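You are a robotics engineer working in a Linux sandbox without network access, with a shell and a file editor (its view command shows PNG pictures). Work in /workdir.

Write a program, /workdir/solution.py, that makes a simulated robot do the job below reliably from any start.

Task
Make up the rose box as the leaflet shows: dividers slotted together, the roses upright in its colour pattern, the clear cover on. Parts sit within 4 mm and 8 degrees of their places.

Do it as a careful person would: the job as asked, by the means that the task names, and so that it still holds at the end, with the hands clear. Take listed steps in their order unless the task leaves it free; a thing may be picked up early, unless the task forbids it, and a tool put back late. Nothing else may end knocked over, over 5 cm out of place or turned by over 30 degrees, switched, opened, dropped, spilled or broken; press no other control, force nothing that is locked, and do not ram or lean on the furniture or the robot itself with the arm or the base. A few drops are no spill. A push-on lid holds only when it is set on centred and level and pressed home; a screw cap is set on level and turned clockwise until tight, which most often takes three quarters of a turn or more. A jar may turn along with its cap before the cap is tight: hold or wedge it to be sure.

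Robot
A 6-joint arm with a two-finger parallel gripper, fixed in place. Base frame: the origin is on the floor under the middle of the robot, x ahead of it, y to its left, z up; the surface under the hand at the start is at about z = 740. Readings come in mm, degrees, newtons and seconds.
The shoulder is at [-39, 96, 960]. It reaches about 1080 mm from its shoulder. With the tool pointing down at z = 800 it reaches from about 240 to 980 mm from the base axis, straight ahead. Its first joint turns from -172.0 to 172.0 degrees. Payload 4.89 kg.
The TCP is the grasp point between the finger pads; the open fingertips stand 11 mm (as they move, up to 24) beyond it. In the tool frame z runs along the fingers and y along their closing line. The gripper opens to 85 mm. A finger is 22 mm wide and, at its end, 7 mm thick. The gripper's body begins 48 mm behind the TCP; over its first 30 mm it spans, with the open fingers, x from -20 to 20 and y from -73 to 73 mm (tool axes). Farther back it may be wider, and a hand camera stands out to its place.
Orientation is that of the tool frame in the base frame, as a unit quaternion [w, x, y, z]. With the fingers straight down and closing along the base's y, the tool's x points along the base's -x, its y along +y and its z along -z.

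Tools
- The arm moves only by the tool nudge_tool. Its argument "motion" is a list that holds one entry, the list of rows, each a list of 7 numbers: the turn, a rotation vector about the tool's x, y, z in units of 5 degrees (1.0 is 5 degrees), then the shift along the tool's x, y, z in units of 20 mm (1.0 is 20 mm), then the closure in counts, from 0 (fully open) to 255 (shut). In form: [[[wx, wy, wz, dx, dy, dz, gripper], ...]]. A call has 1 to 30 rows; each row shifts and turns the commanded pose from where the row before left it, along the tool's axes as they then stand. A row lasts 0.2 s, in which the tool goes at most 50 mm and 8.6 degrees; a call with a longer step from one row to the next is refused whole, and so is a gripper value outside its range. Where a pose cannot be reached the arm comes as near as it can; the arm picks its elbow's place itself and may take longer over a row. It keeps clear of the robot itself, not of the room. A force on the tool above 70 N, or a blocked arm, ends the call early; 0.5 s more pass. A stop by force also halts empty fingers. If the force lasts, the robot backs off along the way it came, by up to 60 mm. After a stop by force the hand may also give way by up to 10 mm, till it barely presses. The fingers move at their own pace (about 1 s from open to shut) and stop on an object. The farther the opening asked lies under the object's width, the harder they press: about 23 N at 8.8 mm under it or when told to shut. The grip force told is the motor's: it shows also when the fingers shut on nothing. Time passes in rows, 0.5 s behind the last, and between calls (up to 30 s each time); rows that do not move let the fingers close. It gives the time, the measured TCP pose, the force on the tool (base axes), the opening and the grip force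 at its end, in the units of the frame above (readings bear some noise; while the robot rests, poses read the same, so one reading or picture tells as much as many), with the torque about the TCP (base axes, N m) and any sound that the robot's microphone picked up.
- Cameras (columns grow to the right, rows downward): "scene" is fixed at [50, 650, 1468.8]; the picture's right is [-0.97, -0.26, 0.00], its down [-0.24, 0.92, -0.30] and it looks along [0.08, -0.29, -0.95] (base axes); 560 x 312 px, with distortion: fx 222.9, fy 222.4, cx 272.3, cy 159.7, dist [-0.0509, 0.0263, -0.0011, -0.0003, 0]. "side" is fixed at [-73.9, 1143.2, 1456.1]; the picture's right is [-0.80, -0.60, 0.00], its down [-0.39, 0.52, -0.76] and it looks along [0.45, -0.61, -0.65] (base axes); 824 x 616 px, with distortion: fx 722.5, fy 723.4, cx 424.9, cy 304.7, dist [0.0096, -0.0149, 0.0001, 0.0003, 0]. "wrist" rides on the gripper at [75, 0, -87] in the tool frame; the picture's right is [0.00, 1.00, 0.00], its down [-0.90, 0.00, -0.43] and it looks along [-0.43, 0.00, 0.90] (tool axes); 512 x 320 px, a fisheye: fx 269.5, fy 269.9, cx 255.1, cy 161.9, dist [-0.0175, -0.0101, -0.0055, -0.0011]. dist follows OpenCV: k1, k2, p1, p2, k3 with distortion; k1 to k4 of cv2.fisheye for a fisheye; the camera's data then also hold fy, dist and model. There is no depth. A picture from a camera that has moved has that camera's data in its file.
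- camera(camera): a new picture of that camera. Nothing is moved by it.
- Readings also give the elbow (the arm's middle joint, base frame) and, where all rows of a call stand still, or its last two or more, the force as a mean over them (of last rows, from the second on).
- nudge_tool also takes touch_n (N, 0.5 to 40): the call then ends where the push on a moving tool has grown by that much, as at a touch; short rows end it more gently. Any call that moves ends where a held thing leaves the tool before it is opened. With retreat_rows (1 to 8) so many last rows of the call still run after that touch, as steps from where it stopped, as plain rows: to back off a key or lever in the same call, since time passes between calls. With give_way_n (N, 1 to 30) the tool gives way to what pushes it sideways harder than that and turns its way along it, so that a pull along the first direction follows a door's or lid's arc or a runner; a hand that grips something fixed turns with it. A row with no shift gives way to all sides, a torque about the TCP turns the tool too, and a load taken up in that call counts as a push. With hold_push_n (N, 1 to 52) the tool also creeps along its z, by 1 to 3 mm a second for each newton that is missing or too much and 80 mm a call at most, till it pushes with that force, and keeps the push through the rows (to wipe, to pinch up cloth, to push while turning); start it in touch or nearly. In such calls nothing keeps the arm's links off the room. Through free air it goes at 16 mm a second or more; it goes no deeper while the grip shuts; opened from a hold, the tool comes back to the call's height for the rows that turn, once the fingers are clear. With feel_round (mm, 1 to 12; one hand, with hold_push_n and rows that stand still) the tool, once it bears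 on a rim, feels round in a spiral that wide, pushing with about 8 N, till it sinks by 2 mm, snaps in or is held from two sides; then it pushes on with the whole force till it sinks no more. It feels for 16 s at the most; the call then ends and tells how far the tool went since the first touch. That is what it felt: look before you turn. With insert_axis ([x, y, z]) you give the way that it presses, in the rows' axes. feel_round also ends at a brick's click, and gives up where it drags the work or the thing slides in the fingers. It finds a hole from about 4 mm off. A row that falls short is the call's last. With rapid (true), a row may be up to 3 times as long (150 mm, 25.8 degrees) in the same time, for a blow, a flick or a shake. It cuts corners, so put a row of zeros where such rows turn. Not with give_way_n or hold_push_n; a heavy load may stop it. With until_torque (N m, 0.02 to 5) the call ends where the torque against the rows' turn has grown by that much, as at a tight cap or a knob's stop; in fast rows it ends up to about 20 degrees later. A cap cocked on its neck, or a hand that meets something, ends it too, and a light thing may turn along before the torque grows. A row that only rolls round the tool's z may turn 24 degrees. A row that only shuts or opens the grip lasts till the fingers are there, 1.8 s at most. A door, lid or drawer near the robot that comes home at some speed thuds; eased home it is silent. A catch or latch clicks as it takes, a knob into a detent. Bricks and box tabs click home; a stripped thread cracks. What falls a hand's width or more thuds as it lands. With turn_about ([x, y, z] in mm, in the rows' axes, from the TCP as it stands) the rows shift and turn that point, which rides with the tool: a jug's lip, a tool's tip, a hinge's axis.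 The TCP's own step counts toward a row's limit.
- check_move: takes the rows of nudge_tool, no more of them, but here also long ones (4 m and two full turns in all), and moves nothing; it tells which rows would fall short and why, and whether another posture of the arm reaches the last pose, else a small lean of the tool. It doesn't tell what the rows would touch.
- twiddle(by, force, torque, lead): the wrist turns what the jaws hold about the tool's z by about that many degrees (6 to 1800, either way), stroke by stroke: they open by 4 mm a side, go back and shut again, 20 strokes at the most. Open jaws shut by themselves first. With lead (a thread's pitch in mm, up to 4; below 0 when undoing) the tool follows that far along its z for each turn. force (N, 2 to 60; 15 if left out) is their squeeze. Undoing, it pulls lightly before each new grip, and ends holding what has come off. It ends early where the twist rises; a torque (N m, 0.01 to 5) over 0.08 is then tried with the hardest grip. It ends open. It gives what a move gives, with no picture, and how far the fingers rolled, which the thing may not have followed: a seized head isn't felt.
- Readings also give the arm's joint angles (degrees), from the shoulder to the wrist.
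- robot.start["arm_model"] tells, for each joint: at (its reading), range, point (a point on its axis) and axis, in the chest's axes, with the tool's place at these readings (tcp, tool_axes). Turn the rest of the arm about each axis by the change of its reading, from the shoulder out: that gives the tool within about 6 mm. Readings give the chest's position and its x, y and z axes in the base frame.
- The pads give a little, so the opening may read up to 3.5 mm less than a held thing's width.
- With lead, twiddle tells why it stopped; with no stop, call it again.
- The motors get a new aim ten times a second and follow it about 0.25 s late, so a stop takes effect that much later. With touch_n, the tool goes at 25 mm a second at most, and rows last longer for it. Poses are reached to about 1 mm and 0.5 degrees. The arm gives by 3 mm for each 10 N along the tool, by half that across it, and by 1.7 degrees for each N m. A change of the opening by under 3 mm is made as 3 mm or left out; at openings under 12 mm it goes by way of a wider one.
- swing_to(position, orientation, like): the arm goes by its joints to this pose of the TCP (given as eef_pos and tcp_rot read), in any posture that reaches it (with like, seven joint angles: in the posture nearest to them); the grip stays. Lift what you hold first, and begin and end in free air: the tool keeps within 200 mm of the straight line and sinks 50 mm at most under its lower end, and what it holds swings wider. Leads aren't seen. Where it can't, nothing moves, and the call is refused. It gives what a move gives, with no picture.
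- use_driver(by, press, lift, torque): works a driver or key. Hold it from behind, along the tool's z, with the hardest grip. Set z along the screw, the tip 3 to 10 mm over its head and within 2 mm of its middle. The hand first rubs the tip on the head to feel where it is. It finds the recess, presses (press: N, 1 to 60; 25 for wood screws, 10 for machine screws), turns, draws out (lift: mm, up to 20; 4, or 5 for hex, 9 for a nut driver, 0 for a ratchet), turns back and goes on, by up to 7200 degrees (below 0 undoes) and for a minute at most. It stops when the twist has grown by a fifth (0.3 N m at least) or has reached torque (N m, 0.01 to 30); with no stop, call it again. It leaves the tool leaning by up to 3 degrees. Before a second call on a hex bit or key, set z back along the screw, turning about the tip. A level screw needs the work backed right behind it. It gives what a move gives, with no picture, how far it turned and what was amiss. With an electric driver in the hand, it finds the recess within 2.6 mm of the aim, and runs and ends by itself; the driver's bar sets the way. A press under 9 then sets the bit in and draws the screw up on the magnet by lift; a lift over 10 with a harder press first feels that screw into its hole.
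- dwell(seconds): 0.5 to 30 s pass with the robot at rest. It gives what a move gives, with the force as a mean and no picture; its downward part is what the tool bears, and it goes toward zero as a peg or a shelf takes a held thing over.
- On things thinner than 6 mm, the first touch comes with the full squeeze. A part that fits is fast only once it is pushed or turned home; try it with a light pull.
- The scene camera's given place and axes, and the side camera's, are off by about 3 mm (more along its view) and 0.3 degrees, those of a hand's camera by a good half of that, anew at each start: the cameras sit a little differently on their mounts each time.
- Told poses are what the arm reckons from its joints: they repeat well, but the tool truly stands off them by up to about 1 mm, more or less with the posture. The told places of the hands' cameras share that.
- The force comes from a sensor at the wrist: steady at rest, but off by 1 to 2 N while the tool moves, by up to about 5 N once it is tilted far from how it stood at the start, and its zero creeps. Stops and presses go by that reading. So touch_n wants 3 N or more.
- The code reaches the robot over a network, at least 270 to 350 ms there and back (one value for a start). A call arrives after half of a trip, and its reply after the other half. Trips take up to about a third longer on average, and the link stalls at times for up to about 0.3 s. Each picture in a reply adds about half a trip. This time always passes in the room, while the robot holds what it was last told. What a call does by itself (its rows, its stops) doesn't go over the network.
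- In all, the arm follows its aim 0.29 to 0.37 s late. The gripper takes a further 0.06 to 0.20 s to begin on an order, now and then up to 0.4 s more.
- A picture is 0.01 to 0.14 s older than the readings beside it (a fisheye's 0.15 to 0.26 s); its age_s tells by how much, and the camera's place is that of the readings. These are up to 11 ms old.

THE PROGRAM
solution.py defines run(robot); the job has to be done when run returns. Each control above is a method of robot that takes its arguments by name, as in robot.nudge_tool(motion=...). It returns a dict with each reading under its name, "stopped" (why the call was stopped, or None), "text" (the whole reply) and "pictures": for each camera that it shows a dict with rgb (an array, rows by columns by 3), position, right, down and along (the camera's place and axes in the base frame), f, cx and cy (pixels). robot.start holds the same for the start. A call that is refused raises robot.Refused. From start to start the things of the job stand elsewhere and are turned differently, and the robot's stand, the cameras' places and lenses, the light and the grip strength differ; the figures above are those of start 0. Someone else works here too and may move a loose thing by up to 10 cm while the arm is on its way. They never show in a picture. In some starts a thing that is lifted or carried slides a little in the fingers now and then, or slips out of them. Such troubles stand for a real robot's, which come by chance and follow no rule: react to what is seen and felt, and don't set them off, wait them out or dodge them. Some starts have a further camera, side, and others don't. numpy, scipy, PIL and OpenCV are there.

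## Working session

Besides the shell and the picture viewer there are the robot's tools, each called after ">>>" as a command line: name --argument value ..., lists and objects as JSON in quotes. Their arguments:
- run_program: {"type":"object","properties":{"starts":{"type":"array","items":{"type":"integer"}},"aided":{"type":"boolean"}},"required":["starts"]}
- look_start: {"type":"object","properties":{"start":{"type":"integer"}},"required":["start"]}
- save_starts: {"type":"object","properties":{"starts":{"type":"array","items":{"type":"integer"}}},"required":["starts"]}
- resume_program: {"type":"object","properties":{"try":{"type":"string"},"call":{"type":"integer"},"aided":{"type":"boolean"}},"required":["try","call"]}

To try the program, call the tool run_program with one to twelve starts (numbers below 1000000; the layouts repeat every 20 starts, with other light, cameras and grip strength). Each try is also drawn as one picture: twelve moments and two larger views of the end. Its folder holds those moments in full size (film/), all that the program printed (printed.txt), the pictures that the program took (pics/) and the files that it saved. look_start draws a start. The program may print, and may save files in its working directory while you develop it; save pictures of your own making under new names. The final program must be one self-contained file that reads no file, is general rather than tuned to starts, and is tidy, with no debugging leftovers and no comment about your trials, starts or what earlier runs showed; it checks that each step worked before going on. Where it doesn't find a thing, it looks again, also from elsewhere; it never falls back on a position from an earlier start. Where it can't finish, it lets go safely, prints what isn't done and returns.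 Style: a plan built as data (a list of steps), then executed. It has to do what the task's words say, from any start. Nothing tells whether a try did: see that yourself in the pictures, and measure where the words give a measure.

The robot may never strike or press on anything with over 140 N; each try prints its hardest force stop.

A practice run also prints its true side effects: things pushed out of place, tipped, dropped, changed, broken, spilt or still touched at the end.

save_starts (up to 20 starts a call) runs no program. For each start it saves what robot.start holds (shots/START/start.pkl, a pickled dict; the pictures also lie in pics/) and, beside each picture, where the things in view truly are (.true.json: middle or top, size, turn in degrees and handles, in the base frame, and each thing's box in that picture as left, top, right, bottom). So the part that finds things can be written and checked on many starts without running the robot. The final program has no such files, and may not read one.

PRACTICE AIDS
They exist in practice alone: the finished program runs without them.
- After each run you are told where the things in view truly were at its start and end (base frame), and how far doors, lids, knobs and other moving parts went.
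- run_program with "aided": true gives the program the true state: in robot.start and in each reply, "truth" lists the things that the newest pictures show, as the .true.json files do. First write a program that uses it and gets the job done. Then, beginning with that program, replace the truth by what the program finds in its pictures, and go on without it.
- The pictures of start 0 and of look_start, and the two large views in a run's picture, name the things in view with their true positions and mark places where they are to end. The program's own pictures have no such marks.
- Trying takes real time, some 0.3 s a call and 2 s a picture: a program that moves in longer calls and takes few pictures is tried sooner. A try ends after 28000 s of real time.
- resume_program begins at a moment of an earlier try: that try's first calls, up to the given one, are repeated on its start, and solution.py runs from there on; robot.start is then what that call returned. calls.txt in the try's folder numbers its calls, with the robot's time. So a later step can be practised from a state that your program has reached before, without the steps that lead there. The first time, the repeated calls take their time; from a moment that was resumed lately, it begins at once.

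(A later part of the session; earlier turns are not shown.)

```bash
cd /workdir && sed -n 255,675p src/3_job.py
```

```text
    def let_go(self):
        self.arm.set_opening(self.held.opening)
        self.held = None
        self.arm.move(self.arm.within_reach(self.arm.aim.moved(40 * UP)), 14)

    def recover(self, z=TRAVEL):
        """Put back what the hand still holds and get it clear, up to the height `z`."""
        arm, self.stale, self.upset = self.arm, True, True
        for _ in range(3):
            try:
                if self.holds():
                    arm.rise(arm.aim.position[2] + 40, 10)
                    arm.travel(arm.within_reach(self.held.origin.moved(65 * UP)), COVER_TRAVEL, 25)
                    arm.move(self.held.origin, 4, touch=5)
                if self.held:
                    self.let_go()
                return arm.rise(z)
            except Setback:
                continue

    # ---- the dividers

    def measure_divider(self, near, length):
        """The place of an upright divider of this length about `near`, seen along its plane, or None."""
        top = MAT + DIVIDER_HEIGHT
        for aside in (0, 40, -80, 0, 0):
            near = near.facing(self.arm.outward(near))
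            view = self.look_from(camera_pose(near.at(-100, 0, TRAVEL + 10), near.yaw))
            blobs = self.loose_dividers(view)
            note("  blobs", blobs)
            if not blobs:
                return None
            fitting = [blob.place for blob in blobs if abs(blob.length - length) < 14 and blob.width < 22]
            if not fitting:
                near = max(blobs, key=lambda blob: blob.length).place.shifted(0, aside)
                continue
            near = min(fitting, key=lambda place: apart(place, near)).facing(view.pose.heading)
            if abs(near.local(view.position)[1]) < 30 and abs(wrap(near.yaw - view.pose.heading)) < 4:
                line = fit_top_edge(view, near, top, (8 - length / 2, length / 2 - 30), 5)
                place = line and fit_near_end(view, line, length, top, 8)
                if place and abs(place.local(view.position)[1]) < 8:
                    self.dividers = [place] + [other for other in self.dividers if apart(other, place) > 30]
                    return place
                near = place or near
        return None

    def find_divider(self, length):
        return next(filter(None, (self.measure_divider(near, length) for near in self.dividers)), None)

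    def slot(self, length, along, across):
        place = self.box.shifted(along, across, 0 if length == LONG else 90)
        return place.facing(self.arm.outward(place))

    def slot_divider(self, length, along, across):
        """See to it that a divider stands in its slot, down on the floor of the box."""
        slot, top = partial(self.slot, length, along, across), FLOOR + DIVIDER_HEIGHT
        if not fit_top_edge(self.look_into_box(along, across), slot(), top, (-60, 60), 4):
            self.move_divider(self.searching(lambda: self.find_divider(length)), length, slot)
        proud = self.press_home(slot(), top)
        if proud > 2.5:
            self.take_divider(divider_pose(slot(), length, top + proud))
            self.held = self.held._replace(origin=self.rack_grasp)
        if abs(proud) > 2.5:
            raise Setback("the divider isn't down in its slot")

    def take_divider(self, grasp):
        arm = self.arm
        arm.opening = 16
        arm.travel(grasp.moved(30 * UP), TRAVEL - 20)
        self.take(grasp, 16, 0, lambda: 1.2 < arm.width < 5)
        self.check_hold()

    def move_divider(self, place, length, slot):
        """Take the divider at `place`, measure it in the hand and slot it in at `slot()`."""
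        arm, top = self.arm, MAT + DIVIDER_HEIGHT
        note("divider", place)
        lean = next((lean for lean in (0, 8, 16)
                     if arm.reaches(*(divider_pose(where, length, top + 60, lean) for where in (place, slot())))), 24)
        self.take_divider(divider_pose(place, length, top, lean))
        grasp = self.rack_grasp = arm.pose

        def holding_over(where):
            return grasp.along_with(place.pose(top), where.pose(top + 70))

        arm.move(arm.aim.moved(35 * UP), 10)
        arm.travel(arm.within_reach(holding_over(slot()._replace(yaw=place.yaw))), TRAVEL - 20)
        view = self.measure_box(lambda: holding_over(slot().shifted(-12)), TRAVEL - 20)
        self.check_hold()
        carried = place.pose(top).along_with(grasp, view.pose)
        held, top = carried.place, carried.position[2]
        line = fit_top_edge(view, held, top, (4 - length / 2, DIVIDER_LEAD - 22 - length / 2), 3)
        measured = line and fit_near_end(view, line, length, top, 7)
        note("  held", held, measured)
        if not measured:
            raise Setback("the divider has shifted in the hand")
        measured = measured.shifted(-length / 2, 0, (held.yaw - measured.yaw) / 2).shifted(length / 2)
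        self.insert(view.pose.along_with(measured.pose(top), slot().pose(FLOOR + DIVIDER_HEIGHT)), slot(), length)
        box = fit_box(self.look(), self.box, walls=2)
        note("  seated in", box)
        if not box:
            raise Setback("the box isn't where it was")
        self.let_go()

    def insert(self, seat, slot, length):
        """Dip the near end into the box and slide it up to its wall, then feel each end into its slot."""
        arm, corner, side = self.arm, slot.at(-length / 2, 0, FLOOR), direction(slot.yaw + 90)
        mouth = FLOOR + SLOT_DEPTH[length]

        def pose(z, rise=0.0, near=0.0, far=0.0, gap=0.0):
            """The near end's foot at height `z`, the far end `rise` higher, each so far to the side."""
            tilted = seat.turned(-side, np.degrees(rise / length), corner)
            swung = tilted.turned(UP, np.degrees((far - near) / length), corner)
            return swung.moved(gap * direction(slot.yaw) + near * side + (z - FLOOR) * UP)

        arm.move(pose(RIM + 6, 20, gap=5), 20)
        if arm.move(pose(RIM - 6, 20, gap=5), 3, touch=4):
            raise Setback("the divider met the rim")
        arm.move(pose(RIM - 6, 14, gap=-0.8), 1.5, touch=6)
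        for near in NUDGES:
            arm.move(pose(RIM - 6, 0, near, near, -0.4), 3, touch=5)
            if not arm.move(pose(mouth - 7, 10, near, near, 0.2), 3, touch=3.5) and abs(arm.force[2]) < 4:
                break
        else:
            raise Setback("the divider's near end doesn't find its slot")
        for far in np.add(near, NUDGES):
            if far != near:
                arm.move(pose(mouth - 7, 12, near, far, 0.2), 4)
            arm.move(pose(FLOOR - 2, 0, near, far), 3, touch=5)
            note("  insert", near, far, arm.pose.position - seat.position, arm.force)
            if arm.pose.position[2] < seat.position[2] + 5:
                return
        raise Setback("the divider's far end doesn't find its slot")

    def press_home(self, place, top):
        """Press with the shut fingertips, and give how far above `top` they meet the part."""
        arm = self.arm
        for lean in (0, 8, 16, 24):
            pose = tips_at(place.at(z=top + 11 * np.sin(np.radians(lean))), attitude(place.yaw, lean), 0)
            if arm.reaches(pose):
                break
        arm.opening = 0
        arm.travel(arm.within_reach(pose.moved(32 * UP)), arm.aim.position[2])
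        arm.move(pose.moved(-5 * UP), 5, touch=6)
        proud = arm.pose.position[2] - pose.position[2]
        note("  pressed", proud)
        arm.move(arm.aim.moved(30 * UP), 15)
        return proud

    # ---- fallen dividers

    def right_dividers(self):
        """After a setback, stand any divider that has fallen upright on the mat.

        One that is wedged in among the others waits until those are in the box.
        """
        self.stood = []
        for _ in range(8):
            if not self.stale:
                return
            plates = self.find_plates()
            fallen = sorted((plate for plate in plates if not self.stands_well(plate)),
                            key=lambda plate: plate.pose.axes[2, 2])
            note("plates", [(p.length, self.box.local(p.pose.position), p.pose.position[2], p.pose.axes[2]) for p in fallen], len(plates))
            self.stale = self.right_one(fallen, plates)
            if not self.stale and any(self.in_box(plate.pose.position, 60) for plate in fallen):
                raise Setback("the fallen divider can't be got at")
        raise Setback("the fallen divider doesn't come to stand")

    def find_plates(self):
        """All dividers, however they lie, from views all round."""
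        self.survey()
        box = self.box
        views = [self.look_at(box.at(along, across, TRAVEL), box.yaw + by, back)
                 for by, across, back in ((-90, 60, 0), (0, 140, 80), (0, -50, 80), (90, -175, 0), (180, -50, 80))
                 for along in (300, 150, 0, -150)[::-1 if across in (140, -175) else 1]]
        plates = self.stood + spot_plates(views, box, self.cover, self.stood, self.generator)
        self.roses = [rose for rose in self.roses if rose.colour != "white" or all(
            plate.distance(np.array([*rose.head[:2], plate.pose.position[2]])) > 15 for plate in plates)]
        lone = [plate.pose.place for plate in plates
                if all(other is plate or apart(other.pose.position, plate.pose.position) > 60 for other in plates)]
        self.dividers = [place for place in lone if not self.in_box(place)] + self.dividers
        return plates

    def stands_well(self, plate):
        position = plate.pose.position
        return plate.upright and (not self.in_box(position, 20) or any(
            length == plate.length and apart(position, self.box.at(*slot)) < 9 for _, length, *slot in DIVIDERS))

    def right_one(self, fallen, plates):
        """Bring a fallen plate a step nearer to standing, and tell whether there was a way to."""
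        actions = [self.stand_divider, self.lay_on_corner, self.drag_divider]
        actions.sort(key=lambda action: action == self.vain)
        for plate in fallen:
            for self.vain in actions:
                if self.vain(plate, self.obstacles(divided=False) + [other for other in plates if other is not plate]):
                    self.vain = None
                    return True
        self.vain = None
        return False

    def best_grasp(self, options, obstacles):
        """Of the options (cost, pose, opening, ...), a cheap and new one that leaves the hand room; or None."""
        best = (np.inf, None)
        for cost, pose, opening, *rest in sorted(options, key=lambda option: option[0]):
            before = pose.moved(-30 * pose.axes[:, 2])
            if cost < best[0] and pose.axes[2, 2] < -0.45 and self.arm.reaches(pose, before, pose.moved(40 * UP)):
                room = clearances(pose, (opening,), obstacles).min()
                cost += 4 * max(8 - room, 0) + self.generator.uniform(0, 4)
                cost += sum(max(40 - 2 * pose.gap(other), 0) for other in self.tried)
                if room > 2.5 and cost < best[0] and clearances(before, (opening,), obstacles).min() > 2.5:
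                    best = cost, (pose, opening, *rest)
        return best[1]

    def grasp_by_faces(self, plate, obstacles):
        """A pose over a plate's top edge, the opening for it, and the pose to which the fingers tip the plate."""
        options, end = [], plate.length / 2 - 10
        for tip in range(0, 41, 10):
            tipped = max((plate.pose.turned(plate.pose.axes[:, 0], angle, plate.pose.at([0, 0, -DIVIDER_HEIGHT / 2]))
                          for angle in (tip, -tip)), key=lambda pose: pose.axes[2, 2])
            opening, bite = 18 + 2 * DIVIDER_HEIGHT * np.sin(np.radians(tip)), 13 + tip / 5
            for along, heading, lean in product(np.linspace(-end, end, 21), (0, 180), (-15, 0, 15, 30)):
                axes = tipped.axes @ attitude(heading, lean)
                pose = tips_at(tipped.at([along, 0, DIVIDER_HEIGHT / 2 - bite]), axes, DIVIDER_THICKNESS)
                slant = np.degrees(np.arccos(np.clip(-axes[2, 2], -1, 1)))
                options.append((0.5 * slant + 0.6 * tip + 0.3 * abs(lean) + abs(along) / 8, pose, opening, tipped))
        return self.best_grasp(options, obstacles + [level_obstacle(MAT), Obstacle(self.box, RIM_HALF, 0, FLOOR)])

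    def stand_divider(self, plate, obstacles):
        """Take a plate by its faces and stand it on the mat. Tells whether there was a way to."""
        arm, way = self.arm, self.grasp_by_faces(plate, obstacles)
        if not way:
            return False
        grasp, opening, tipped = way
        place = self.free_place(plate.length, obstacles + self.obstacles())
        along = (grasp.position - tipped.position) @ tipped.axes[:, 0]
        standing = [place.shifted(by=by).pose(MAT + DIVIDER_HEIGHT / 2) for by in (0, 180)]
        goals = [grasp.along_with(tipped, pose.varied([0, 0, 0, 0, -along / 40, 0])) for pose in standing]
        goal = arm.within_reach(max(goals, key=lambda goal: (arm.reaches(goal), -abs(arm.posture(goal)[1]))))
        note("  stand", along, opening, np.degrees(np.arccos(-grasp.axes[2, 2])), place)
        arm.opening = opening
        arm.travel(grasp.moved(-30 * grasp.axes[:, 2]))
        self.take(grasp, 20, 0, lambda: 1.2 < arm.width < 5)
        self.check_hold()
        arm.move(arm.within_reach(arm.aim.moved(40 * UP)), 8)
        arm.travel(arm.within_reach(goal.moved(25 * UP)), COVER_TRAVEL, 25)
        arm.move(goal.moved(-14 * UP), 3, touch=7)
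        self.let_go()
        seen = self.measure_divider(place, plate.length)
        if seen and apart(seen, place) < 40:
            self.stood.append(Plate(seen.pose(MAT + DIVIDER_HEIGHT / 2), plate.length))
        return True

    def grasp_by_edges(self, plate, obstacles):
        """A pose across a plate that lies rather flat, and the opening for it."""
        face = plate.pose.varied([0, 0, 0, -90 * np.sign(plate.pose.axes[2, 1]), 0, 0])
        slope = np.degrees(np.arctan2(face.axes[2, 1], face.axes[2, 2]))
        eased = slope if abs(slope) < 12 else slope / 2
        face, options = face.varied([0, 0, 0, -eased, 0, 0]), []
        depth = 4.5 + DIVIDER_HEIGHT / 2 * abs(np.sin(np.radians(eased)))
        for along, heading, lean in product(np.linspace(-0.45, 0.45, 19) * plate.length, (0, 180), (0, 12, 24)):
            pose = tips_at(face.at([along, 0, -depth]), face.axes @ attitude(heading, lean), DIVIDER_HEIGHT)
            options.append((lean + abs(along) / 4 + abs(self.arm.posture(pose)[1]) / 30, pose, DIVIDER_HEIGHT + 9))
        return self.best_grasp(options, obstacles) if abs(slope) < 50 else None

    def lay_on_corner(self, plate, obstacles):
        """Take a flat plate by its edges and lay it over a corner of the box, where its faces can be gripped."""
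        arm, way = self.arm, self.grasp_by_edges(plate, obstacles)
        if not way:
            return False
        (grasp, opening), goals = way, []
        for a, b in ((1, 1), (-1, 1), (1, -1), (-1, -1)):
            corner = self.box.shifted(a * RIM_HALF[0], b * RIM_HALF[1], bearing([a, b])).shifted(-26)
            normal, outward = np.sign(plate.pose.axes[2, 1]) * UP, direction(corner.yaw)
            axes = np.stack([np.cross(normal, outward), normal, outward], 1)
            laid = Plate(Pose(corner.at(z=RIM + 1.5), axes), plate.length)
            goal, onward = grasp.along_with(plate.pose, laid.pose), self.grasp_by_faces(laid, obstacles)
            outline = laid.pose.moved(4 * UP).at(block_points(laid.block, 8))
            room = min(thing.distance(outline).min() for thing in obstacles)
            if onward and room > 2 and arm.reaches(goal, goal.moved(30 * UP)):
                goals.append((onward[0].axes[2, 2], a, b, goal))
        note("  corners", [goal[:3] for goal in goals])
        if not goals:
            return False
        goal = min(goals)[-1]
        arm.opening = opening
        arm.travel(grasp.moved(-30 * grasp.axes[:, 2]))
        if arm.move(grasp, 2.5, touch=3):
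            grasp = arm.pose.moved(0.7 * UP)
        self.take(grasp, opening, DIVIDER_HEIGHT - 5, lambda: abs(arm.width - DIVIDER_HEIGHT) < 3)
        self.check_hold()
        arm.move(arm.within_reach(arm.aim.moved(40 * UP)), 8)
        arm.travel(goal.moved(20 * UP), TRAVEL, 25)
        arm.move(goal.moved(-2 * UP), 2.5, touch=3)
        self.let_go()
        return True

    def drag_divider(self, plate, obstacles):
        """Put the fingertips on a plate that can't be gripped and drag it to where it has more room."""
        arm, place, points = self.arm, plate.pose.place, plate.pose.at(block_points(plate.block, 6))

        def crowding(shift):
            swept = np.concatenate([points + part * shift for part in (0.3, 0.65, 1)])
            squeeze = np.mean(np.maximum(12 - np.min([thing.distance(swept) for thing in obstacles], 0), 0) ** 3)
            goal = plate._replace(pose=plate.pose.moved(shift))
            astray = max(abs(self.box.local(goal.pose.position)[1] - 20) - 140, 0)
            free = self.grasp_by_faces(goal, obstacles) or self.grasp_by_edges(goal, obstacles)
            return squeeze + astray / 2 + self.generator.uniform(0, 2) - 100 * bool(free)

        ways = [(0, 45), (180, 45)] + [(90, 18), (-90, 18)] * int(abs(plate.pose.axes[2, 2]) < 0.3)
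        shift = min((length * direction(place.yaw + by) for by, length in ways), key=crowding)
        options = []
        for along, up, by, lean in product((0, -20, 20, -45, 45), (0, -8, 8), (0, 180), (0, 20)):
            pose = tips_at(plate.pose.at([along, 0, up]) + (1.5 + lean / 5) * UP, attitude(place.yaw + by, lean), 0)
            if arm.reaches(pose.moved(shift)) and clearances(pose.moved(shift), (0,), obstacles).min() > 1:
                options.append((lean + abs(along) / 5 + abs(up) / 2 + abs(arm.posture(pose)[1]) / 30, pose, 0))
        way = self.best_grasp(options, obstacles)
        if not way:
            return False
        pose, arm.opening = way
        note("  drag", pose.position, self.box.local(self.box.at() + shift))
        arm.travel(pose.moved(35 * UP))
        arm.move(pose.moved(-6 * UP), 3, touch=3)
        arm.drag(shift, 4)
        arm.rise(TRAVEL, 15)
        return True

    # ---- the roses

    def rose_grip(self, head, lean, bite, obstacles):
        """The reachable pose at an upright rose that leaves the fingers the most room, or None."""
        arm, best = self.arm, (-np.inf, None)
        for by in range(0, 360, 15):
            pose = rose_pose(head, attitude(self.box.yaw + by, lean), bite)
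            if arm.reaches(pose, pose.moved(45 * UP)):
                room = clearances(pose, ROSE_OPENINGS, obstacles)
                merit = np.minimum(room, 9).sum() - abs(wrap(pose.heading - arm.outward(head))) / 150
                if room.min() > 1.5 and merit > best[0]:
                    best = merit, pose
        return best[1]

    def measure_rose(self, guess):
        """Measure a rose from above and from aside; None if none of its colour is there."""
        for _ in range(3):
            above = self.look_down_on(guess.head, TRAVEL - 25)
            seen = spot_roses(above)
            self.roses = [rose for rose in self.roses if apart(rose.head, guess.head) > 30
                          and all(apart(rose.head, other.head) > 30 for other in seen)]
            self.roses += [rose for rose in seen if self.on_bench(rose.head) and not self.in_filled_cell(rose.head)]
            like = [rose for rose in self.roses if rose.colour == guess.colour
                    and any(rose is other for other in seen) and apart(rose.head, guess.head) < 120]
            if not like:
                return None
            rose = min(like, key=lambda rose: apart(rose.head, guess.head))
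            if apart(rose.head, guess.head) < 20:
                poses = [above.pose.moved(60 * direction(above.pose.heading + by)) for by in (180, -90, 90)]
                aside = self.look_from(self.arm.first_in_reach(poses), TRAVEL - 25)
                second = fit_head(aside, rose.colour, rose.head)
                if second is not None:
                    head, miss = cross_sights([above, aside], [rose.head, second])
                    note("  rose", rose.colour, rose.head, head, miss)
                    rose = rose._replace(head=np.array([*head[:2], max(head[2], TABLE + HEAD_RADIUS)]))
                    may_stand = miss < 2 and abs(head[2] - MAT - HEAD_HEIGHT) < 13
                    match = may_stand and match_rose([above, aside], rose, self.box)
                    if match and match.tilt < 30:
                        return rose
                return self.examine_rose(rose)
            guess = rose
        return None

    def examine_rose(self, guess):
        """Measure a rose in any attitude from all round; None if it isn't there."""
        point, outward = np.array([*guess.head[:2], TRAVEL]), self.arm.outward(guess.head)
        views = [self.look_down_on(point, TRAVEL), *(self.look_at(point, outward + by, 70) for by in (90, 0, -90))]
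        rose = match_rose(views, guess, self.box)
        if not rose or not self.on_bench(rose.head):
            return None
        if rose.tilt > 50 and not self.in_box(rose.head):
            lying = np.array([*rose.head[:2], ground_under(views, rose.head) + HEAD_RADIUS])
            if rose.head[2] < lying[2] + 8:
                return Rose(rose.colour, lying, turn(direction(bearing(rose.axis) + 90), LYING_TILT) @ UP)
        return rose

    def in_filled_cell(self, point):
        return any(apart(point, self.box.at(*cell)) < 20 for cell in self.filled)

    def find_rose(self, colour):
        """A loose rose of this colour; one that has fallen into the box goes first."""
        tried = []
        while True:
            guesses = [rose for rose in self.roses if rose.colour == colour and not self.in_filled_cell(rose.head)
                       and all(apart(rose.head, point) > 20 for point in tried)]
            if not guesses:
                return None
            guess = min(guesses, key=lambda rose: apart(rose.head, self.box))
            tried.append(guess.head)
            rose = self.measure_rose(guess)
            if rose:
                return rose

    def take_rose(self, rose, pose, opening=ROSE_OPEN):
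        arm, in_hand = self.arm, (rose.head - pose.position) @ pose.axes

        def check():
            view = self.look()
            return heart(view, is_petal(view, rose.colour), view.pose.at(in_hand)) > 0.8

        arm.opening = opening
        arm.travel(pose.moved(38 * (UP - pose.axes[2, 1] * pose.axes[:, 1])), max(TRAVEL - 25, rose.head[2] + 60))
        self.take(pose, opening - 2, opening - ROSE_OPEN + ROSE_GRIP - 2 * self.firmer, check)
        self.roses = [other for other in self.roses if apart(other.head, rose.head) > 28]
        self.firmer = True
        arm.move(arm.within_reach(arm.aim.moved(45 * UP)), 15)
        self.check_hold()
        self.firmer = False

    def put_rose(self, colour, pose, head):
        """Set the held rose down, which the given pose brings with its head to `head`."""
        arm = self.arm
        arm.travel(pose.moved(62 * UP), TRAVEL - 20)
        self.check_hold()
```

```bash
cd /workdir && cat src/1_core.py | sed -n 1,629p
```

```text
"""Make up the rose gift box: slot the dividers in, set the roses, put the cover on.

Lengths are in mm, angles in degrees, forces in N, all in the base frame.
"""
from collections import Counter, namedtuple
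from functools import cache, cached_property, partial
from itertools import chain, product
from operator import itemgetter

import cv2
import numpy as np
from scipy.ndimage import gaussian_filter1d
from scipy.optimize import least_squares
from scipy.spatial.transform import Rotation

# The work place.
TABLE = 740.0
MAT = TABLE + 9
FLOOR = MAT + 5                 # the inside of the box, and the ledge that bears the cover
RIM = MAT + 43
TRAVEL = 900.0                  # the TCP clears everything here, also with a part in the hand
COVER_TRAVEL = 925.0            # the held cover clears the roses
SURVEY = 960.0
BACK, FRONT = -185.0, 195.0     # across the box: how far the parts may lie from it
EDGE = 215.0                    # beyond this, nothing stays on the table
LEAFLET, LEAFLET_SLOPE = -221.0, 0.35   # where its foot stands, and how it leans back

# Sizes of the parts.
PITCH = 58.0                    # of the cells
RIM_HALF = (117.0, 88.0)        # middle lines of the box's walls
WALL = 2.0
BOX_COLOUR = (0.76, 1.0, 1.2)
LONG, SHORT = 231.0, 173.0
DIVIDER_HEIGHT, DIVIDER_THICKNESS = 34.0, 3.0
SLOT_DEPTH = {LONG: 28.0, SHORT: 17.0}      # of the guides in the box, and of the notches
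NOTCHES = {LONG: ((-PITCH, 0, PITCH), 1), SHORT: ((-PITCH / 2, PITCH / 2), -1)}     # along it; up or down
ROSE_HEIGHT, HEAD_HEIGHT, HEAD_RADIUS = 56.0, 40.0, 21.5
CUP_HEIGHT, CUP_RADII, LYING_TILT = 23.0, (15.5, 18.5), 81.0
COVER_HALF, COVER_HEIGHT = (123.5, 94.2), 66.0
RIBBON, KNOT, BOW, BOW_HEIGHT = 12.0, 18.0, 74.0, 18.0

# The hand.
WIDEST = 85.0
NEAREST, SPARE = 235.0, 4.0     # the least distance from the first joint, the least reach to spare
LOWEST_WRIST = 865.0
CAMERA = np.array([75.0, 0.0, -87.0])
UP = np.array([0.0, 0.0, 1.0])


class Setback(Exception):
    """An attempt failed in a way that a new attempt may mend."""


# ---------------------------------------------------------------- geometry

def wrap(angle, period=360.0):
    return (angle + period / 2) % period - period / 2


def direction(angle):
    return np.array([np.cos(np.radians(angle)), np.sin(np.radians(angle)), 0.0])


def bearing(vector):
    return float(np.degrees(np.arctan2(vector[1], vector[0])))


def turn(axis, angle):
    return Rotation.from_rotvec(np.radians(angle) * np.asarray(axis, float)).as_matrix()


def attitude(heading, lean=0.0):
    """Tool axes with the camera looking along `heading` and the fingers leaning that way."""
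    return turn(UP, heading) @ turn([0, 1, 0], -lean) @ np.diag([-1.0, 1.0, -1.0])


def apart(a, b):
    return float(np.hypot(a[0] - b[0], a[1] - b[1]))


class Place(namedtuple("Place", "x y yaw")):
    """Where a thing stands on the table."""

    def at(self, along=0.0, across=0.0, z=0.0):
        return (np.array([self.x, self.y, z]) + along * direction(self.yaw)
                + across * direction(self.yaw + 90))

    def shifted(self, along=0.0, across=0.0, by=0.0):
        return Place(*self.at(along, across)[:2], self.yaw + by)

    def facing(self, heading):
        """The same place of a thing with two like ends, with its yaw nearest to `heading`."""
        return Place(self.x, self.y, heading + wrap(self.yaw - heading, 180))

    def local(self, points):
        offset = np.asarray(points, float)[..., :2] - [self.x, self.y]
        return offset @ np.array([direction(self.yaw)[:2], direction(self.yaw + 90)[:2]]).T

    def pose(self, z=0.0):
        return Pose(self.at(z=z), turn(UP, self.yaw))


class Pose(namedtuple("Pose", "position axes")):
    """A pose of the tool or of a part."""

    def at(self, points):
        return self.position + np.asarray(points, float) @ self.axes.T

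    def moved(self, shift):
        return Pose(self.position + shift, self.axes)

    def at_height(self, z):
        return Pose(np.array([*self.position[:2], z]), self.axes)

    def turned(self, axis, angle, about):
        rotation = turn(axis, angle)
        return Pose(about + rotation @ (self.position - about), rotation @ self.axes)

    def towards(self, other, part):
        rotation = Rotation.from_matrix(self.axes.T @ other.axes).as_rotvec()
        return Pose(self.position + part * (other.position - self.position),
                    self.axes @ Rotation.from_rotvec(part * rotation).as_matrix())

    def varied(self, values):
        """The pose shifted along and turned about its own axes, by three values each."""
        shift, rotation = np.split(np.asarray(values, float), 2, axis=-1)
        return Pose(self.at(shift), self.axes @ Rotation.from_rotvec(np.radians(rotation)).as_matrix())

    def along_with(self, start, goal):
        """Where this pose gets when another, to which it is fixed, goes from `start` to `goal`."""
        rotation = goal.axes @ start.axes.T
        return Pose(goal.position + rotation @ (self.position - start.position), rotation @ self.axes)

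    def gap(self, other):
        """How far, at the most, points 30 mm out along the axes lie from those of another pose."""
        return np.linalg.norm(self.at(30 * np.eye(3)) - other.at(30 * np.eye(3)), axis=1).max()

    @property
    def heading(self):
        return bearing(self.axes[:, 1]) - 90

    @property
    def place(self):
        return Place(*self.position[:2], bearing(self.axes[:, 0]))

    @property
    def level(self):
        return self.place.pose(self.position[2])


def camera_pose(point, heading, lean=0.0):
    """The pose with the camera straight above `point` and the TCP at its height."""
    axes = attitude(heading, lean)
    return Pose(point - (axes @ CAMERA) * [1, 1, 0], axes)


def tip_length(opening):
    """How far the fingertips stand beyond the TCP."""
    return np.sqrt(57.5 ** 2 - (opening / 2 - 5.7) ** 2) - 33.0


def hand_blocks(opening):
    """The hand as blocks in the tool frame, each given by its x, y and z ranges."""
    tip, half = tip_length(opening), opening / 2
    blocks = [((-20, 20), (-73, 73), (-95, -48)), ((-58, 40), (-40, 40), (-200, -80)),
              ((62, 88), (-14, 14), (-110, -81)), ((88, 99), (-14, 14), (-115, -95))]
    for side in (-1, 1):
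        blocks += [((-11, 11), (side * half, side * (half + 8)), (tip - 38, tip)),
                   ((-14, 14), (side * half, side * (half + 17)), (tip - 46, tip - 32)),
                   ((-20, 20), (side * (half + 2), side * (half + 33)), (-60, tip - 42))]
    return blocks


def block_points(block, spacing):
    ranges = [np.linspace(a, b, int(np.ceil(abs(b - a) / spacing)) + 1) for a, b in block]
    return np.stack(np.meshgrid(*ranges), -1).reshape(-1, 3)


class Obstacle(namedtuple("Obstacle", "place half radius top")):
    """An upright prism: a rectangle of the given half sizes, grown by `radius`."""

    def distance(self, points):
        outside = np.maximum(np.abs(self.place.local(points)) - self.half, 0)
        return np.maximum(np.linalg.norm(outside, axis=-1) - self.radius, points[..., 2] - self.top)


class Plate(namedtuple("Plate", "pose length")):
    """A divider in any pose, whose x runs along it and whose z points to its top edge."""

    @property
    def half(self):
        return np.array([self.length, DIVIDER_THICKNESS, DIVIDER_HEIGHT]) / 2

    @property
    def block(self):
        return [(-half, half) for half in self.half]

    def distance(self, points):
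        outside = np.abs((points - self.pose.position) @ self.pose.axes) - self.half
        return np.linalg.norm(np.maximum(outside, 0), axis=-1)

    @property
    def upright(self):
        """Whether it stands level on the mat or in the box."""
        (pitch, _, rise), foot = self.pose.axes[2], self.pose.position[2] - DIVIDER_HEIGHT / 2
        return abs(pitch) < 0.04 and abs(rise) > 0.95 and MAT - 7 < foot < FLOOR + 4

    def turned_over(self):
        return self._replace(pose=self.pose.varied([0, 0, 0, 180, 0, 0]))


@cache
def hand_points(*openings):
    return np.concatenate([block_points(block, 8) for opening in openings for block in hand_blocks(opening)])


def clearances(pose, openings, obstacles):
    """The least distance from the hand, at any of the openings, to each obstacle."""
    points = pose.position + hand_points(*openings) @ pose.axes.T
    points = points[points[:, 2] < LOWEST_WRIST]
    return np.array([obstacle.distance(points).min(initial=99.0) for obstacle in obstacles])


# ---------------------------------------------------------------- the arm

class Arm:
    """Moves the tool along straight lines and keeps track of the commanded pose."""

    def __init__(self, robot, still_holds):
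        self.robot, self.still_holds = robot, still_holds
        self.reading = robot.start
        self.aim = self.pose
        self.opening = WIDEST
        model = robot.start["arm_model"]
        points, axes = np.array(model["point"]), np.array(model["axis"])
        lateral = axes[1]
        self.base = np.array(robot.start["chest position"]) + points[0]
        self.stretch = sum(np.linalg.norm(np.cross(points[b] - points[a], lateral))
                           for a, b in ((1, 3), (3, 4)))
        self.side_offset = (points[6] - points[0]) @ lateral
        self.wrist_length = abs((points[6] - points[4]) @ axes[5])
        self.hand_length = (np.array(model["tcp"]) - points[5]) @ axes[6]

    @property
    def pose(self):
        w, x, y, z = self.reading["tcp_rot"]
        return Pose(np.array(self.reading["eef_pos"], float), Rotation.from_quat([x, y, z, w]).as_matrix())

    @property
    def force(self):
        return np.array(self.reading["contact_force"], float)

    @property
    def width(self):
        return self.reading["gripper_width"]

    def outward(self, point):
        return bearing(np.asarray(point)[:2] - self.base[:2])

    def posture(self, pose):
        """The reach that is to spare at a pose, the angle of the last joint, and the height of the wrist."""
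        along = pose.axes[:, 2]
        wrist = pose.position - self.hand_length * along - self.base
        radius = max(np.hypot(*wrist[:2]), self.side_offset)
        lateral = direction(bearing(wrist) - np.degrees(np.arcsin(self.side_offset / radius)) + 90)
        link = np.cross(along, lateral)
        link /= np.linalg.norm(link)
        wrist -= self.wrist_length * link
        return (self.stretch - np.linalg.norm(np.cross(wrist, lateral)),
                np.degrees(np.arctan2(link @ pose.axes[:, 1], -link @ pose.axes[:, 0])), wrist[2] + self.base[2])

    def too_near(self, pose):
        """By how much a pose lies too near the robot's body; a slanted hand needs more room."""
        along = pose.axes[:, 2]
        flange = apart(pose.position - self.hand_length * along, self.base) - min(180 * np.hypot(*along[:2]), 60)
        return NEAREST - min(apart(pose.position, self.base), flange)

    def reaches(self, *poses):
        for pose in poses:
            spare, roll, height = self.posture(pose)
            if spare < SPARE or abs(roll) > 155 or height < LOWEST_WRIST or self.too_near(pose) > 0:
                return False
        return True

    def first_in_reach(self, poses):
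        return next(filter(self.reaches, poses), poses[-1])

    def easier(self, point, yaw):
        """Of the two headings along a line, the one that points away from the robot."""
        outward = self.outward(point)
        return outward + wrap(yaw - outward, 180)

    def within_reach(self, pose):
        """The pose, drawn in or pushed out just so far that the arm can take it."""
        outward = direction(self.outward(pose.position))
        pose = pose.moved(outward * max(0.0, self.too_near(pose)))
        while self.posture(pose)[0] < SPARE:
            pose = pose.moved(-2 * outward)
        return pose

    def _send(self, rows, **limits):
        motion = [[*map(float, step), round(255 * (1 - opening / WIDEST))] for *step, opening in rows]
        try:
            self.reading = self.robot.nudge_tool(motion=[motion], **limits)
        except self.robot.Refused as refusal:
            raise Setback(str(refusal)) from refusal
        if self.reading["stopped"]:
            self.aim = self.pose
        return self.reading["stopped"]

    def _path(self, start, goal, stride):
        """Poses on the straight way to the goal, turning the way that the last joint allows."""
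        spin = wrap(goal.heading - start.heading)
        if abs(self.posture(start)[1] - spin - self.posture(goal)[1]) > 180:
            spin -= 360 * np.sign(spin)
        tilt = Rotation.from_matrix(start.axes.T @ turn(UP, -spin) @ goal.axes).as_rotvec()
        shift = goal.position - start.position
        angle = abs(spin) + np.degrees(np.linalg.norm(tilt))
        count = int(np.ceil(max(np.linalg.norm(shift) / stride, angle / 8, 1)))
        between = [Pose(start.position + shift * part,
                        turn(UP, spin * part) @ start.axes @ Rotation.from_rotvec(tilt * part).as_matrix())
                   for part in np.arange(1, count) / count]
        return [*map(self.within_reach, between), goal]

    def _follow(self, poses, touch):
        """Run through the poses, and tell whether a touch ended that."""
        alarms = 0
        while poses:
            batch = poses[:30]
            rows = [[*np.degrees(Rotation.from_matrix(a.axes.T @ b.axes).as_rotvec()) / 5,
                     *a.axes.T @ (b.position - a.position) / 20, self.opening]
                    for a, b in zip([self.aim, *batch], batch)]
            stopped = self._send(rows, **({"touch_n": touch} if touch else {}))
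            if not stopped:
                self.aim, poses = batch[-1], poses[30:]
            elif touch and "as much as was asked" in stopped:
                return True
            elif "left the tool" in stopped and alarms < 3 and self.still_holds():
                alarms += 1
                poses = poses[np.argmin([pose.gap(self.aim) for pose in batch]):]
            else:
                raise Setback(stopped.split(";")[0])
        return False

    def move(self, goal, stride=36.0, touch=None, via=()):
        """Go to a pose in straight lines. With `touch`, stop at that force and tell whether it was met."""
        for corners in (via, ()):
            poses = []
            for start, end in zip([self.aim, *corners], [*corners, goal]):
                poses += poses[-1:] + self._path(start, end, stride)
            if self._follow(poses, touch):
                return True
            miss = np.linalg.norm(self.pose.position - goal.position)
            if miss < 3 and np.linalg.norm(self.force) < 3.5:
                self.aim = self.aim.towards(self.pose, 0.45)
            if miss < 3 or touch:
                return False
            self.aim = self.pose
            if miss > 30:
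                break
        raise Setback("the arm doesn't get to its pose")

    def rise(self, z, stride=36.0):
        if self.aim.position[2] < z - 1:
            self.move(self.within_reach(self.aim.at_height(z)), stride)

    def travel(self, goal, z=TRAVEL, stride=36.0):
        """Go to a pose by way of a height at which nothing is in the way."""
        self.move(goal, stride, via=[self.within_reach(pose.at_height(z))
                                     for pose in (self.aim, goal) if pose.position[2] < z - 1])

    def drag(self, shift, push):
        """Bear on what lies under the fingertips with the force `push`, and move by `shift`."""
        step = [0, 0, 0, *self.aim.axes.T @ shift / 200, self.opening]
        self._send([[0, 0, 0, 0, 0, 0, self.opening]] * 4 + [step] * 10, hold_push_n=push)
        self.aim = self.pose

    def set_opening(self, opening):
        self.opening = float(opening)
        self._send([[0, 0, 0, 0, 0, 0, self.opening]])

    def shut(self, opening):
        """Shut the fingers, and wait until they have come to rest."""
        self.set_opening(opening)
        for _ in range(4):
            if not self._send([[0, 0, 0, 0, 0, 0, self.opening]] * 6):
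                return


# ---------------------------------------------------------------- pictures

class View:
    """A picture with its camera. `mount` corrects the camera's shift and turn in its own axes."""

    def __init__(self, picture, mount=np.zeros(6), pose=None, opening=WIDEST, tint=1.0):
        self.pose, self.opening = pose, opening
        self.rgb = np.float32(np.asarray(picture["rgb"]) / tint)
        u, _, vt = np.linalg.svd(np.array([picture[k] for k in ("right", "down", "along")], float))
        self.told = np.array(picture["position"], float), u @ vt
        self.focal = np.array([picture["f"], picture.get("fy", picture["f"])])
        self.centre = np.array([picture["cx"], picture["cy"]])
        self.fisheye = picture.get("model") == "fisheye"
        self.dist = np.array(picture.get("dist", np.zeros(5)), float)
        self.remount(mount)

    def remount(self, mount):
        position, axes = self.told
        self.position = position + mount[:3] @ axes
        self.axes = Rotation.from_rotvec(np.radians(mount[3:])).as_matrix() @ axes

    def project(self, points):
        """Pixels of points; those behind or far beside the camera come to lie off the picture."""
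        q = (np.asarray(points, float) - self.position) @ self.axes.T
        radius = np.hypot(q[..., 0], q[..., 1]) + 1e-9
        angle = np.arctan2(radius, q[..., 2])
        seen = angle < 1.12
        angle, k = np.minimum(angle, 1.12), self.dist
        if self.fisheye:
            bent = angle * np.polyval([*k[::-1], 1], angle ** 2)
            flat = q[..., :2] * (bent / radius)[..., None]
        else:
            x, y = np.moveaxis(q[..., :2] * (np.tan(angle) / radius)[..., None], -1, 0)
            r2 = x * x + y * y
            gain = np.polyval([k[4], k[1], k[0], 1], r2)
            flat = np.stack([x * gain + 2 * k[2] * x * y + k[3] * (r2 + 2 * x * x),
                             y * gain + k[2] * (r2 + 2 * y * y) + 2 * k[3] * x * y], -1)
        return np.where(seen[..., None], flat * self.focal + self.centre, -1000.0)

    def sights(self, pixels):
        """Unit rays of a fisheye's pixels, in the camera's axes."""
        flat = (np.asarray(pixels, float) - self.centre) / self.focal
        bent = np.linalg.norm(flat, axis=-1) + 1e-9
        angle = bent
        for _ in range(8):
            angle = bent / np.polyval([*self.dist[::-1], 1], angle ** 2)
        return np.concatenate([flat * (np.sin(angle) / bent)[..., None], np.cos(angle)[..., None]], -1)

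    def sample(self, image, points):
        return sample(image, self.project(points))

    def outline(self, pose, *blocks):
        """1 where the picture would show the blocks, given in the frame of a pose."""
        mask = np.zeros(self.rgb.shape[:2], np.float32)
        for block in blocks:
            pixels = self.project(pose.at(block_points(block, 20)))
            pixels = pixels[pixels[:, 0] > -999]
            if len(pixels):
                cv2.fillConvexPoly(mask, cv2.convexHull(np.int32(np.round(pixels))), 1)
        return mask

    @cached_property
    def clear(self):
        """1 where the picture shows the room, 0 where the hand may hide it."""
        blocks = hand_blocks(self.opening)[4:] if self.pose else ()
        return 1 - cv2.dilate(self.outline(self.pose, *blocks), np.ones((7, 7)))


def sample(image, pixels):
    """The image's values at any array of pixels; zero off the picture."""
    pixels = np.asarray(pixels, np.float32)
    flat = pixels.reshape(-1, 2)
    rows = np.pad(flat, ((0, -len(flat) % 512), (0, 0))).reshape(-1, 512, 2)
    values = cv2.remap(np.asarray(image, np.float32), rows[..., 0], rows[..., 1], cv2.INTER_LINEAR)
    return values.reshape(-1, *image.shape[2:])[:len(flat)].reshape(pixels.shape[:-1] + image.shape[2:])


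def blurred(image, sigma):
    return cv2.GaussianBlur(np.asarray(image, np.float32), (0, 0), sigma)


def morphed(mask, operation, kernel=np.ones((3, 3))):
    return cv2.morphologyEx(np.uint8(mask), operation, np.uint8(kernel))


def grown(mask, size):
    return morphed(mask, cv2.MORPH_DILATE, np.ones((size, size))) > 0


class Grid:
    """A level square of sample points, for views from above."""

    def __init__(self, centre, half, cell):
        self.cell = cell
        steps = np.arange(-half, half + cell / 2, cell)
        self.xy = np.stack(np.meshgrid(centre[0] + steps, centre[1] + steps), -1)

    def at(self, z):
        return np.dstack([self.xy, np.full(self.xy.shape[:2], z)])

    def stencil(self, half, yaw):
        """Coordinates along and across `yaw` on a small square of cells."""
        steps = np.arange(-int(half / self.cell), int(half / self.cell) + 1) * self.cell
        return np.moveaxis(Place(0, 0, yaw).local(np.stack(np.meshgrid(steps, steps), -1)), -1, 0)

    def best_match(self, image, half, shape, yaws):
        """The place where the mean of an image under `shape(along, across)` is greatest."""
        best = (-np.inf, None)
        for yaw in yaws:
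            kernel = shape(*self.stencil(half, yaw)).astype(np.float32)
            score = cv2.filter2D(image, -1, kernel / kernel[kernel > 0].sum(), borderType=cv2.BORDER_CONSTANT)
            best = max(best, (float(score.max()), Place(*self.xy.reshape(-1, 2)[score.argmax()], yaw)),
                       key=lambda match: match[0])
        return best


Band = namedtuple("Band", "start end normal", defaults=[UP])


def trace_band(view, image, band, width, leeway):
    """Pixels on the middle line of a bright band that runs about where `band` says."""
    length = np.linalg.norm(band.end - band.start)
    along = (band.end - band.start) / length
    points = np.linspace(band.start, band.end, max(2, int(length / 4)))
    pixels = view.project(points)
    tangents, sides = (view.project(points + step) - pixels for step in (along, np.cross(band.normal, along)))
    found = []
    for pixel, tangent, side in zip(pixels, tangents, sides):
        if not 0 < np.linalg.norm(tangent) < 20:
            continue
        tangent = tangent / np.linalg.norm(tangent)
        normal = np.array([-tangent[1], tangent[0]])
        scale = min(abs(side @ normal), 20)
        half, reach = max(width * scale / 2, 1.1), max(leeway * max(scale, 1.0), 1.5)
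        offsets = np.arange(-(reach + half + 2), reach + half + 2, 0.25)
        patch = pixel + offsets[None, :, None] * normal + np.arange(-2, 3)[:, None, None] * tangent
        inside = ((patch > 0) & (patch < np.array(image.shape[::-1]) - 1)).all((0, 2))
        profile = sample(image, patch).mean(0)
        slope = gaussian_filter1d(profile, 2.4, order=1) * 4 * (gaussian_filter1d(inside * 1.0, 2.4) > 0.99)
        middles = np.arange(-reach, reach, 0.05)
        rising, falling = np.interp(middles - half, offsets, slope), -np.interp(middles + half, offsets, slope)
        strength = np.sqrt(np.maximum(rising, 0) * np.maximum(falling, 0))
        best = strength.argmax()
        if 0 < best < len(middles) - 1 and strength[best] > 0.03 * (np.interp(middles[best], offsets, profile) + 20):
            found.append(pixel + middles[best] * normal)
    return np.reshape(found, (-1, 2))


def fit_bands(views, images, lines, guess, width, leeways, spread, before=None):
    """Fit the parameters of `lines(parameters)` to the bands that the views show.

    `spread` tells how far each parameter may stray from the guess, and `before` is called
    with the parameters ahead of each use of the views. Gives the parameters and the number
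    of points that bear out each line.
    """
    guess = parameters = np.array(guess, float)

    def misses(values):
        if before:
            before(values)
        segments, errors = lines(values), []
        for view, index, sights in traces:
            normal = np.cross(segments[index].start - view.position, segments[index].end - view.position)
            errors.append(view.focal[0] * sights @ view.axes @ normal / np.linalg.norm(normal))
        return errors

    def residuals(values):
        return np.concatenate([*misses(values), 0.4 * (values - guess) / spread])

    for leeway in leeways:
        traces = [(view, index, view.sights(trace_band(view, image, segment, width, leeway)))
                  for view, image in zip(views, images) for index, segment in enumerate(lines(parameters))]
        for scale in (leeway, 0.4):
            parameters = least_squares(residuals, parameters, loss="cauchy", f_scale=scale).x
        errors = misses(parameters)
    support = np.zeros(len(lines(parameters)), int)
    for (_, index, _), error in zip(traces, errors):
        support[index] += np.sum(np.abs(error) < max(1.0, width / 5))
    return parameters, support


def patches(block, spacing):
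    """The middles of small patches strewn over the faces of a block, and their areas as vectors along the normals."""
    low, high = np.array(block, float).T
    found = []
    for axis in range(3):
        sides = np.delete(high - low, axis)
        count = int(np.prod(np.maximum(np.round(sides / spacing), 1)))
        steps = np.arange(count) + 0.5
        parts = np.stack([steps / count, steps * 0.618034 % 1], 1)
        levels = np.unique(block[axis])
        area = np.tile(np.prod(sides) / count / len(levels) * np.eye(3)[axis], (count, 1))
        found += [np.stack([np.insert(np.delete(low, axis) + parts * sides, axis, level, 1), area], 1)
                  for level in levels if sides.all()]
    return np.concatenate(found)


def turned_patches(radii, heights, count=14):
    """The like for a round body about the z axis that has the given radii at the given heights."""
    profile, found = np.stack([radii, heights], 1), []
    for index, (low, high) in enumerate(zip(profile, profile[1:])):
        ways = np.array([direction(360 * (step + index / 2) / count) for step in range(count)])
        (radius, height), (outward, upward) = (low + high) / 2, high - low
        areas = np.pi * radius / count * (upward * ways - outward * UP)
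        found.append(np.stack([radius * ways + height * UP, areas], 1))
    return np.concatenate(found)


def agreement(views, shape, votes, positions, axes):
    """For each pose of a shape, the votes that its outline collects in the views, and the pixels that it covers."""
    points, areas = (np.einsum("nij,pj->npi", axes, shape[:, index]) for index in range(2))
    points, collected, covered = points + positions[:, None], 0.0, 0.0
    for view, vote in zip(views, votes):
        rays = points - view.position
        pixels = view.focal[0] ** 2 * np.abs(np.sum(rays * areas, -1)) / np.linalg.norm(rays, axis=-1) ** 3
        found = view.sample(vote, points)
        collected, covered = collected + np.sum(pixels * found, 1), covered + np.sum(pixels * np.abs(found), 1)
    return collected, covered


def match_shape(views, parts, guess, spread, rounds=14, count=400):
    """The pose near a guess at which a thing collects the most votes, with those votes and their share.

    Each of its parts is a shape and its votes: for each view a picture with 1 where the part
    may be, -1 where it is not and 0 where nothing is known.
    """
    def tally(positions, axes):
        return np.sum([agreement(views, shape, votes, positions, axes) for shape, votes in parts], 0)

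    generator = np.random.default_rng(0)
    mean, covariance = np.zeros(6), np.diag(np.square(spread, dtype=float))
    for _ in range(rounds):
        tries = generator.multivariate_normal(mean, covariance, count)
        collected, _ = tally(*guess.varied(tries))
        best = tries[np.argsort(-collected)[:15 + count // 25]]
        covariance = 0.25 * covariance + 0.75 * (best - mean).T @ (best - mean) / len(best)
        mean = best.mean(0)
    pose = guess.varied(mean)
    collected, covered = tally(pose.position[None], pose.axes[None])
    return pose, collected[0], collected[0] / (covered[0] + 1)
```

```bash
cd /workdir && sed -n 675,682p src/3_job.py; cat pl.py; ls runs | tail -30; d=$(ls -d runs/*043*298* 2>/dev/null); echo $d; ls $d; cat $d/printed.txt; sed -n 1,20p $d/calls.txt
```

```text
        self.check_hold()
        arm.move(pose.moved(12 * UP), 5, touch=3.5) or arm.move(pose.moved(-0.5 * UP), 3, touch=3.5)
        note("  put", arm.pose.position - pose.position, arm.width)
        if arm.pose.position[2] > pose.position[2] + 14:
            raise Setback("the rose met something on the way down")
        self.let_go()
        self.roses.append(Rose(colour, head, UP))

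from lab import *
import lab; lab.note=lambda *a:None
CA=np.array([[0,1,0],[-0.9035,0,-0.4286],[-0.4286,0,0.9035]])
def plain(run,guess):
    V={}
    for f in sorted(glob.glob(f'runs/{run}/pics/*_wrist.png')):
        n=int(f.split('/')[-1].split('_')[0])
        if n==0: continue
        d=loadpic(f); A=np.array([d['right'],d['down'],d['along']]); axes=Rotation.from_matrix(A.T@CA).as_matrix()
        v=View(d,np.zeros(6),Pose(np.array(d['position'])-axes@CAMERA,axes),85); v.n=n; V[n]=v
    cal=list(V.values())[1:5]; box,mount=fit_mount(cal,guess); t=measure_tint(cal,box)
    for v in V.values(): v.remount(mount); v.rgb=np.float32(v.rgb/t)
    return V,box
def show(V,ns,cols=3,scale=0.8,gain=1.3):
    ims=[]
    for n in ns: im=np.clip(V[n].rgb*gain,0,255).astype(np.uint8); cv2.putText(im,str(n),(5,22),0,0.7,(255,255,0),2); ims.append(im)
    save(ims,'o.png',cols,scale)
041_start270
041_start271
041_start272
041_start275
041_start276
041_start279
042_start280
042_start281
042_start282
042_start283
042_start284
042_start285
042_start286
042_start287
042_start289
042_start290
042_start295
042_start296
043_start288
043_start291
043_start292
043_start293
043_start294
043_start297
043_start298
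043_start299
043_start300
043_start305
043_start310
043_start316
runs/043_start298
calls.txt
film
film.png
pics
printed.txt
solution.py
slot in a short divider: the divider's near end doesn't find its slot
stand fallen dividers up: the part isn't in the fingers
stand fallen dividers up: the part isn't in the fingers
stand fallen dividers up: the part isn't in the fingers
stand fallen dividers up: the part isn't in the fingers
stand fallen dividers up: the part isn't in the fingers
Not done: stand fallen dividers up; slot in a long divider; slot in a short divider; clear stray roses; set a white rose; set a pink rose; set a red rose; keep the box open; check a white rose; check a pink rose; check a red rose; put the cover on
1 2.7 s nudge_tool
2 3.1 s camera
3 8.2 s nudge_tool
4 8.5 s camera
5 12.0 s nudge_tool
6 12.4 s camera
7 15.9 s nudge_tool
8 16.2 s camera
9 19.8 s nudge_tool
10 20.2 s camera
11 25.3 s nudge_tool
12 25.7 s camera
13 28.0 s nudge_tool
14 28.3 s camera
15 30.4 s nudge_tool
16 30.8 s camera
17 33.0 s nudge_tool
18 33.3 s camera
19 35.6 s nudge_tool
20 36.0 s camera
```

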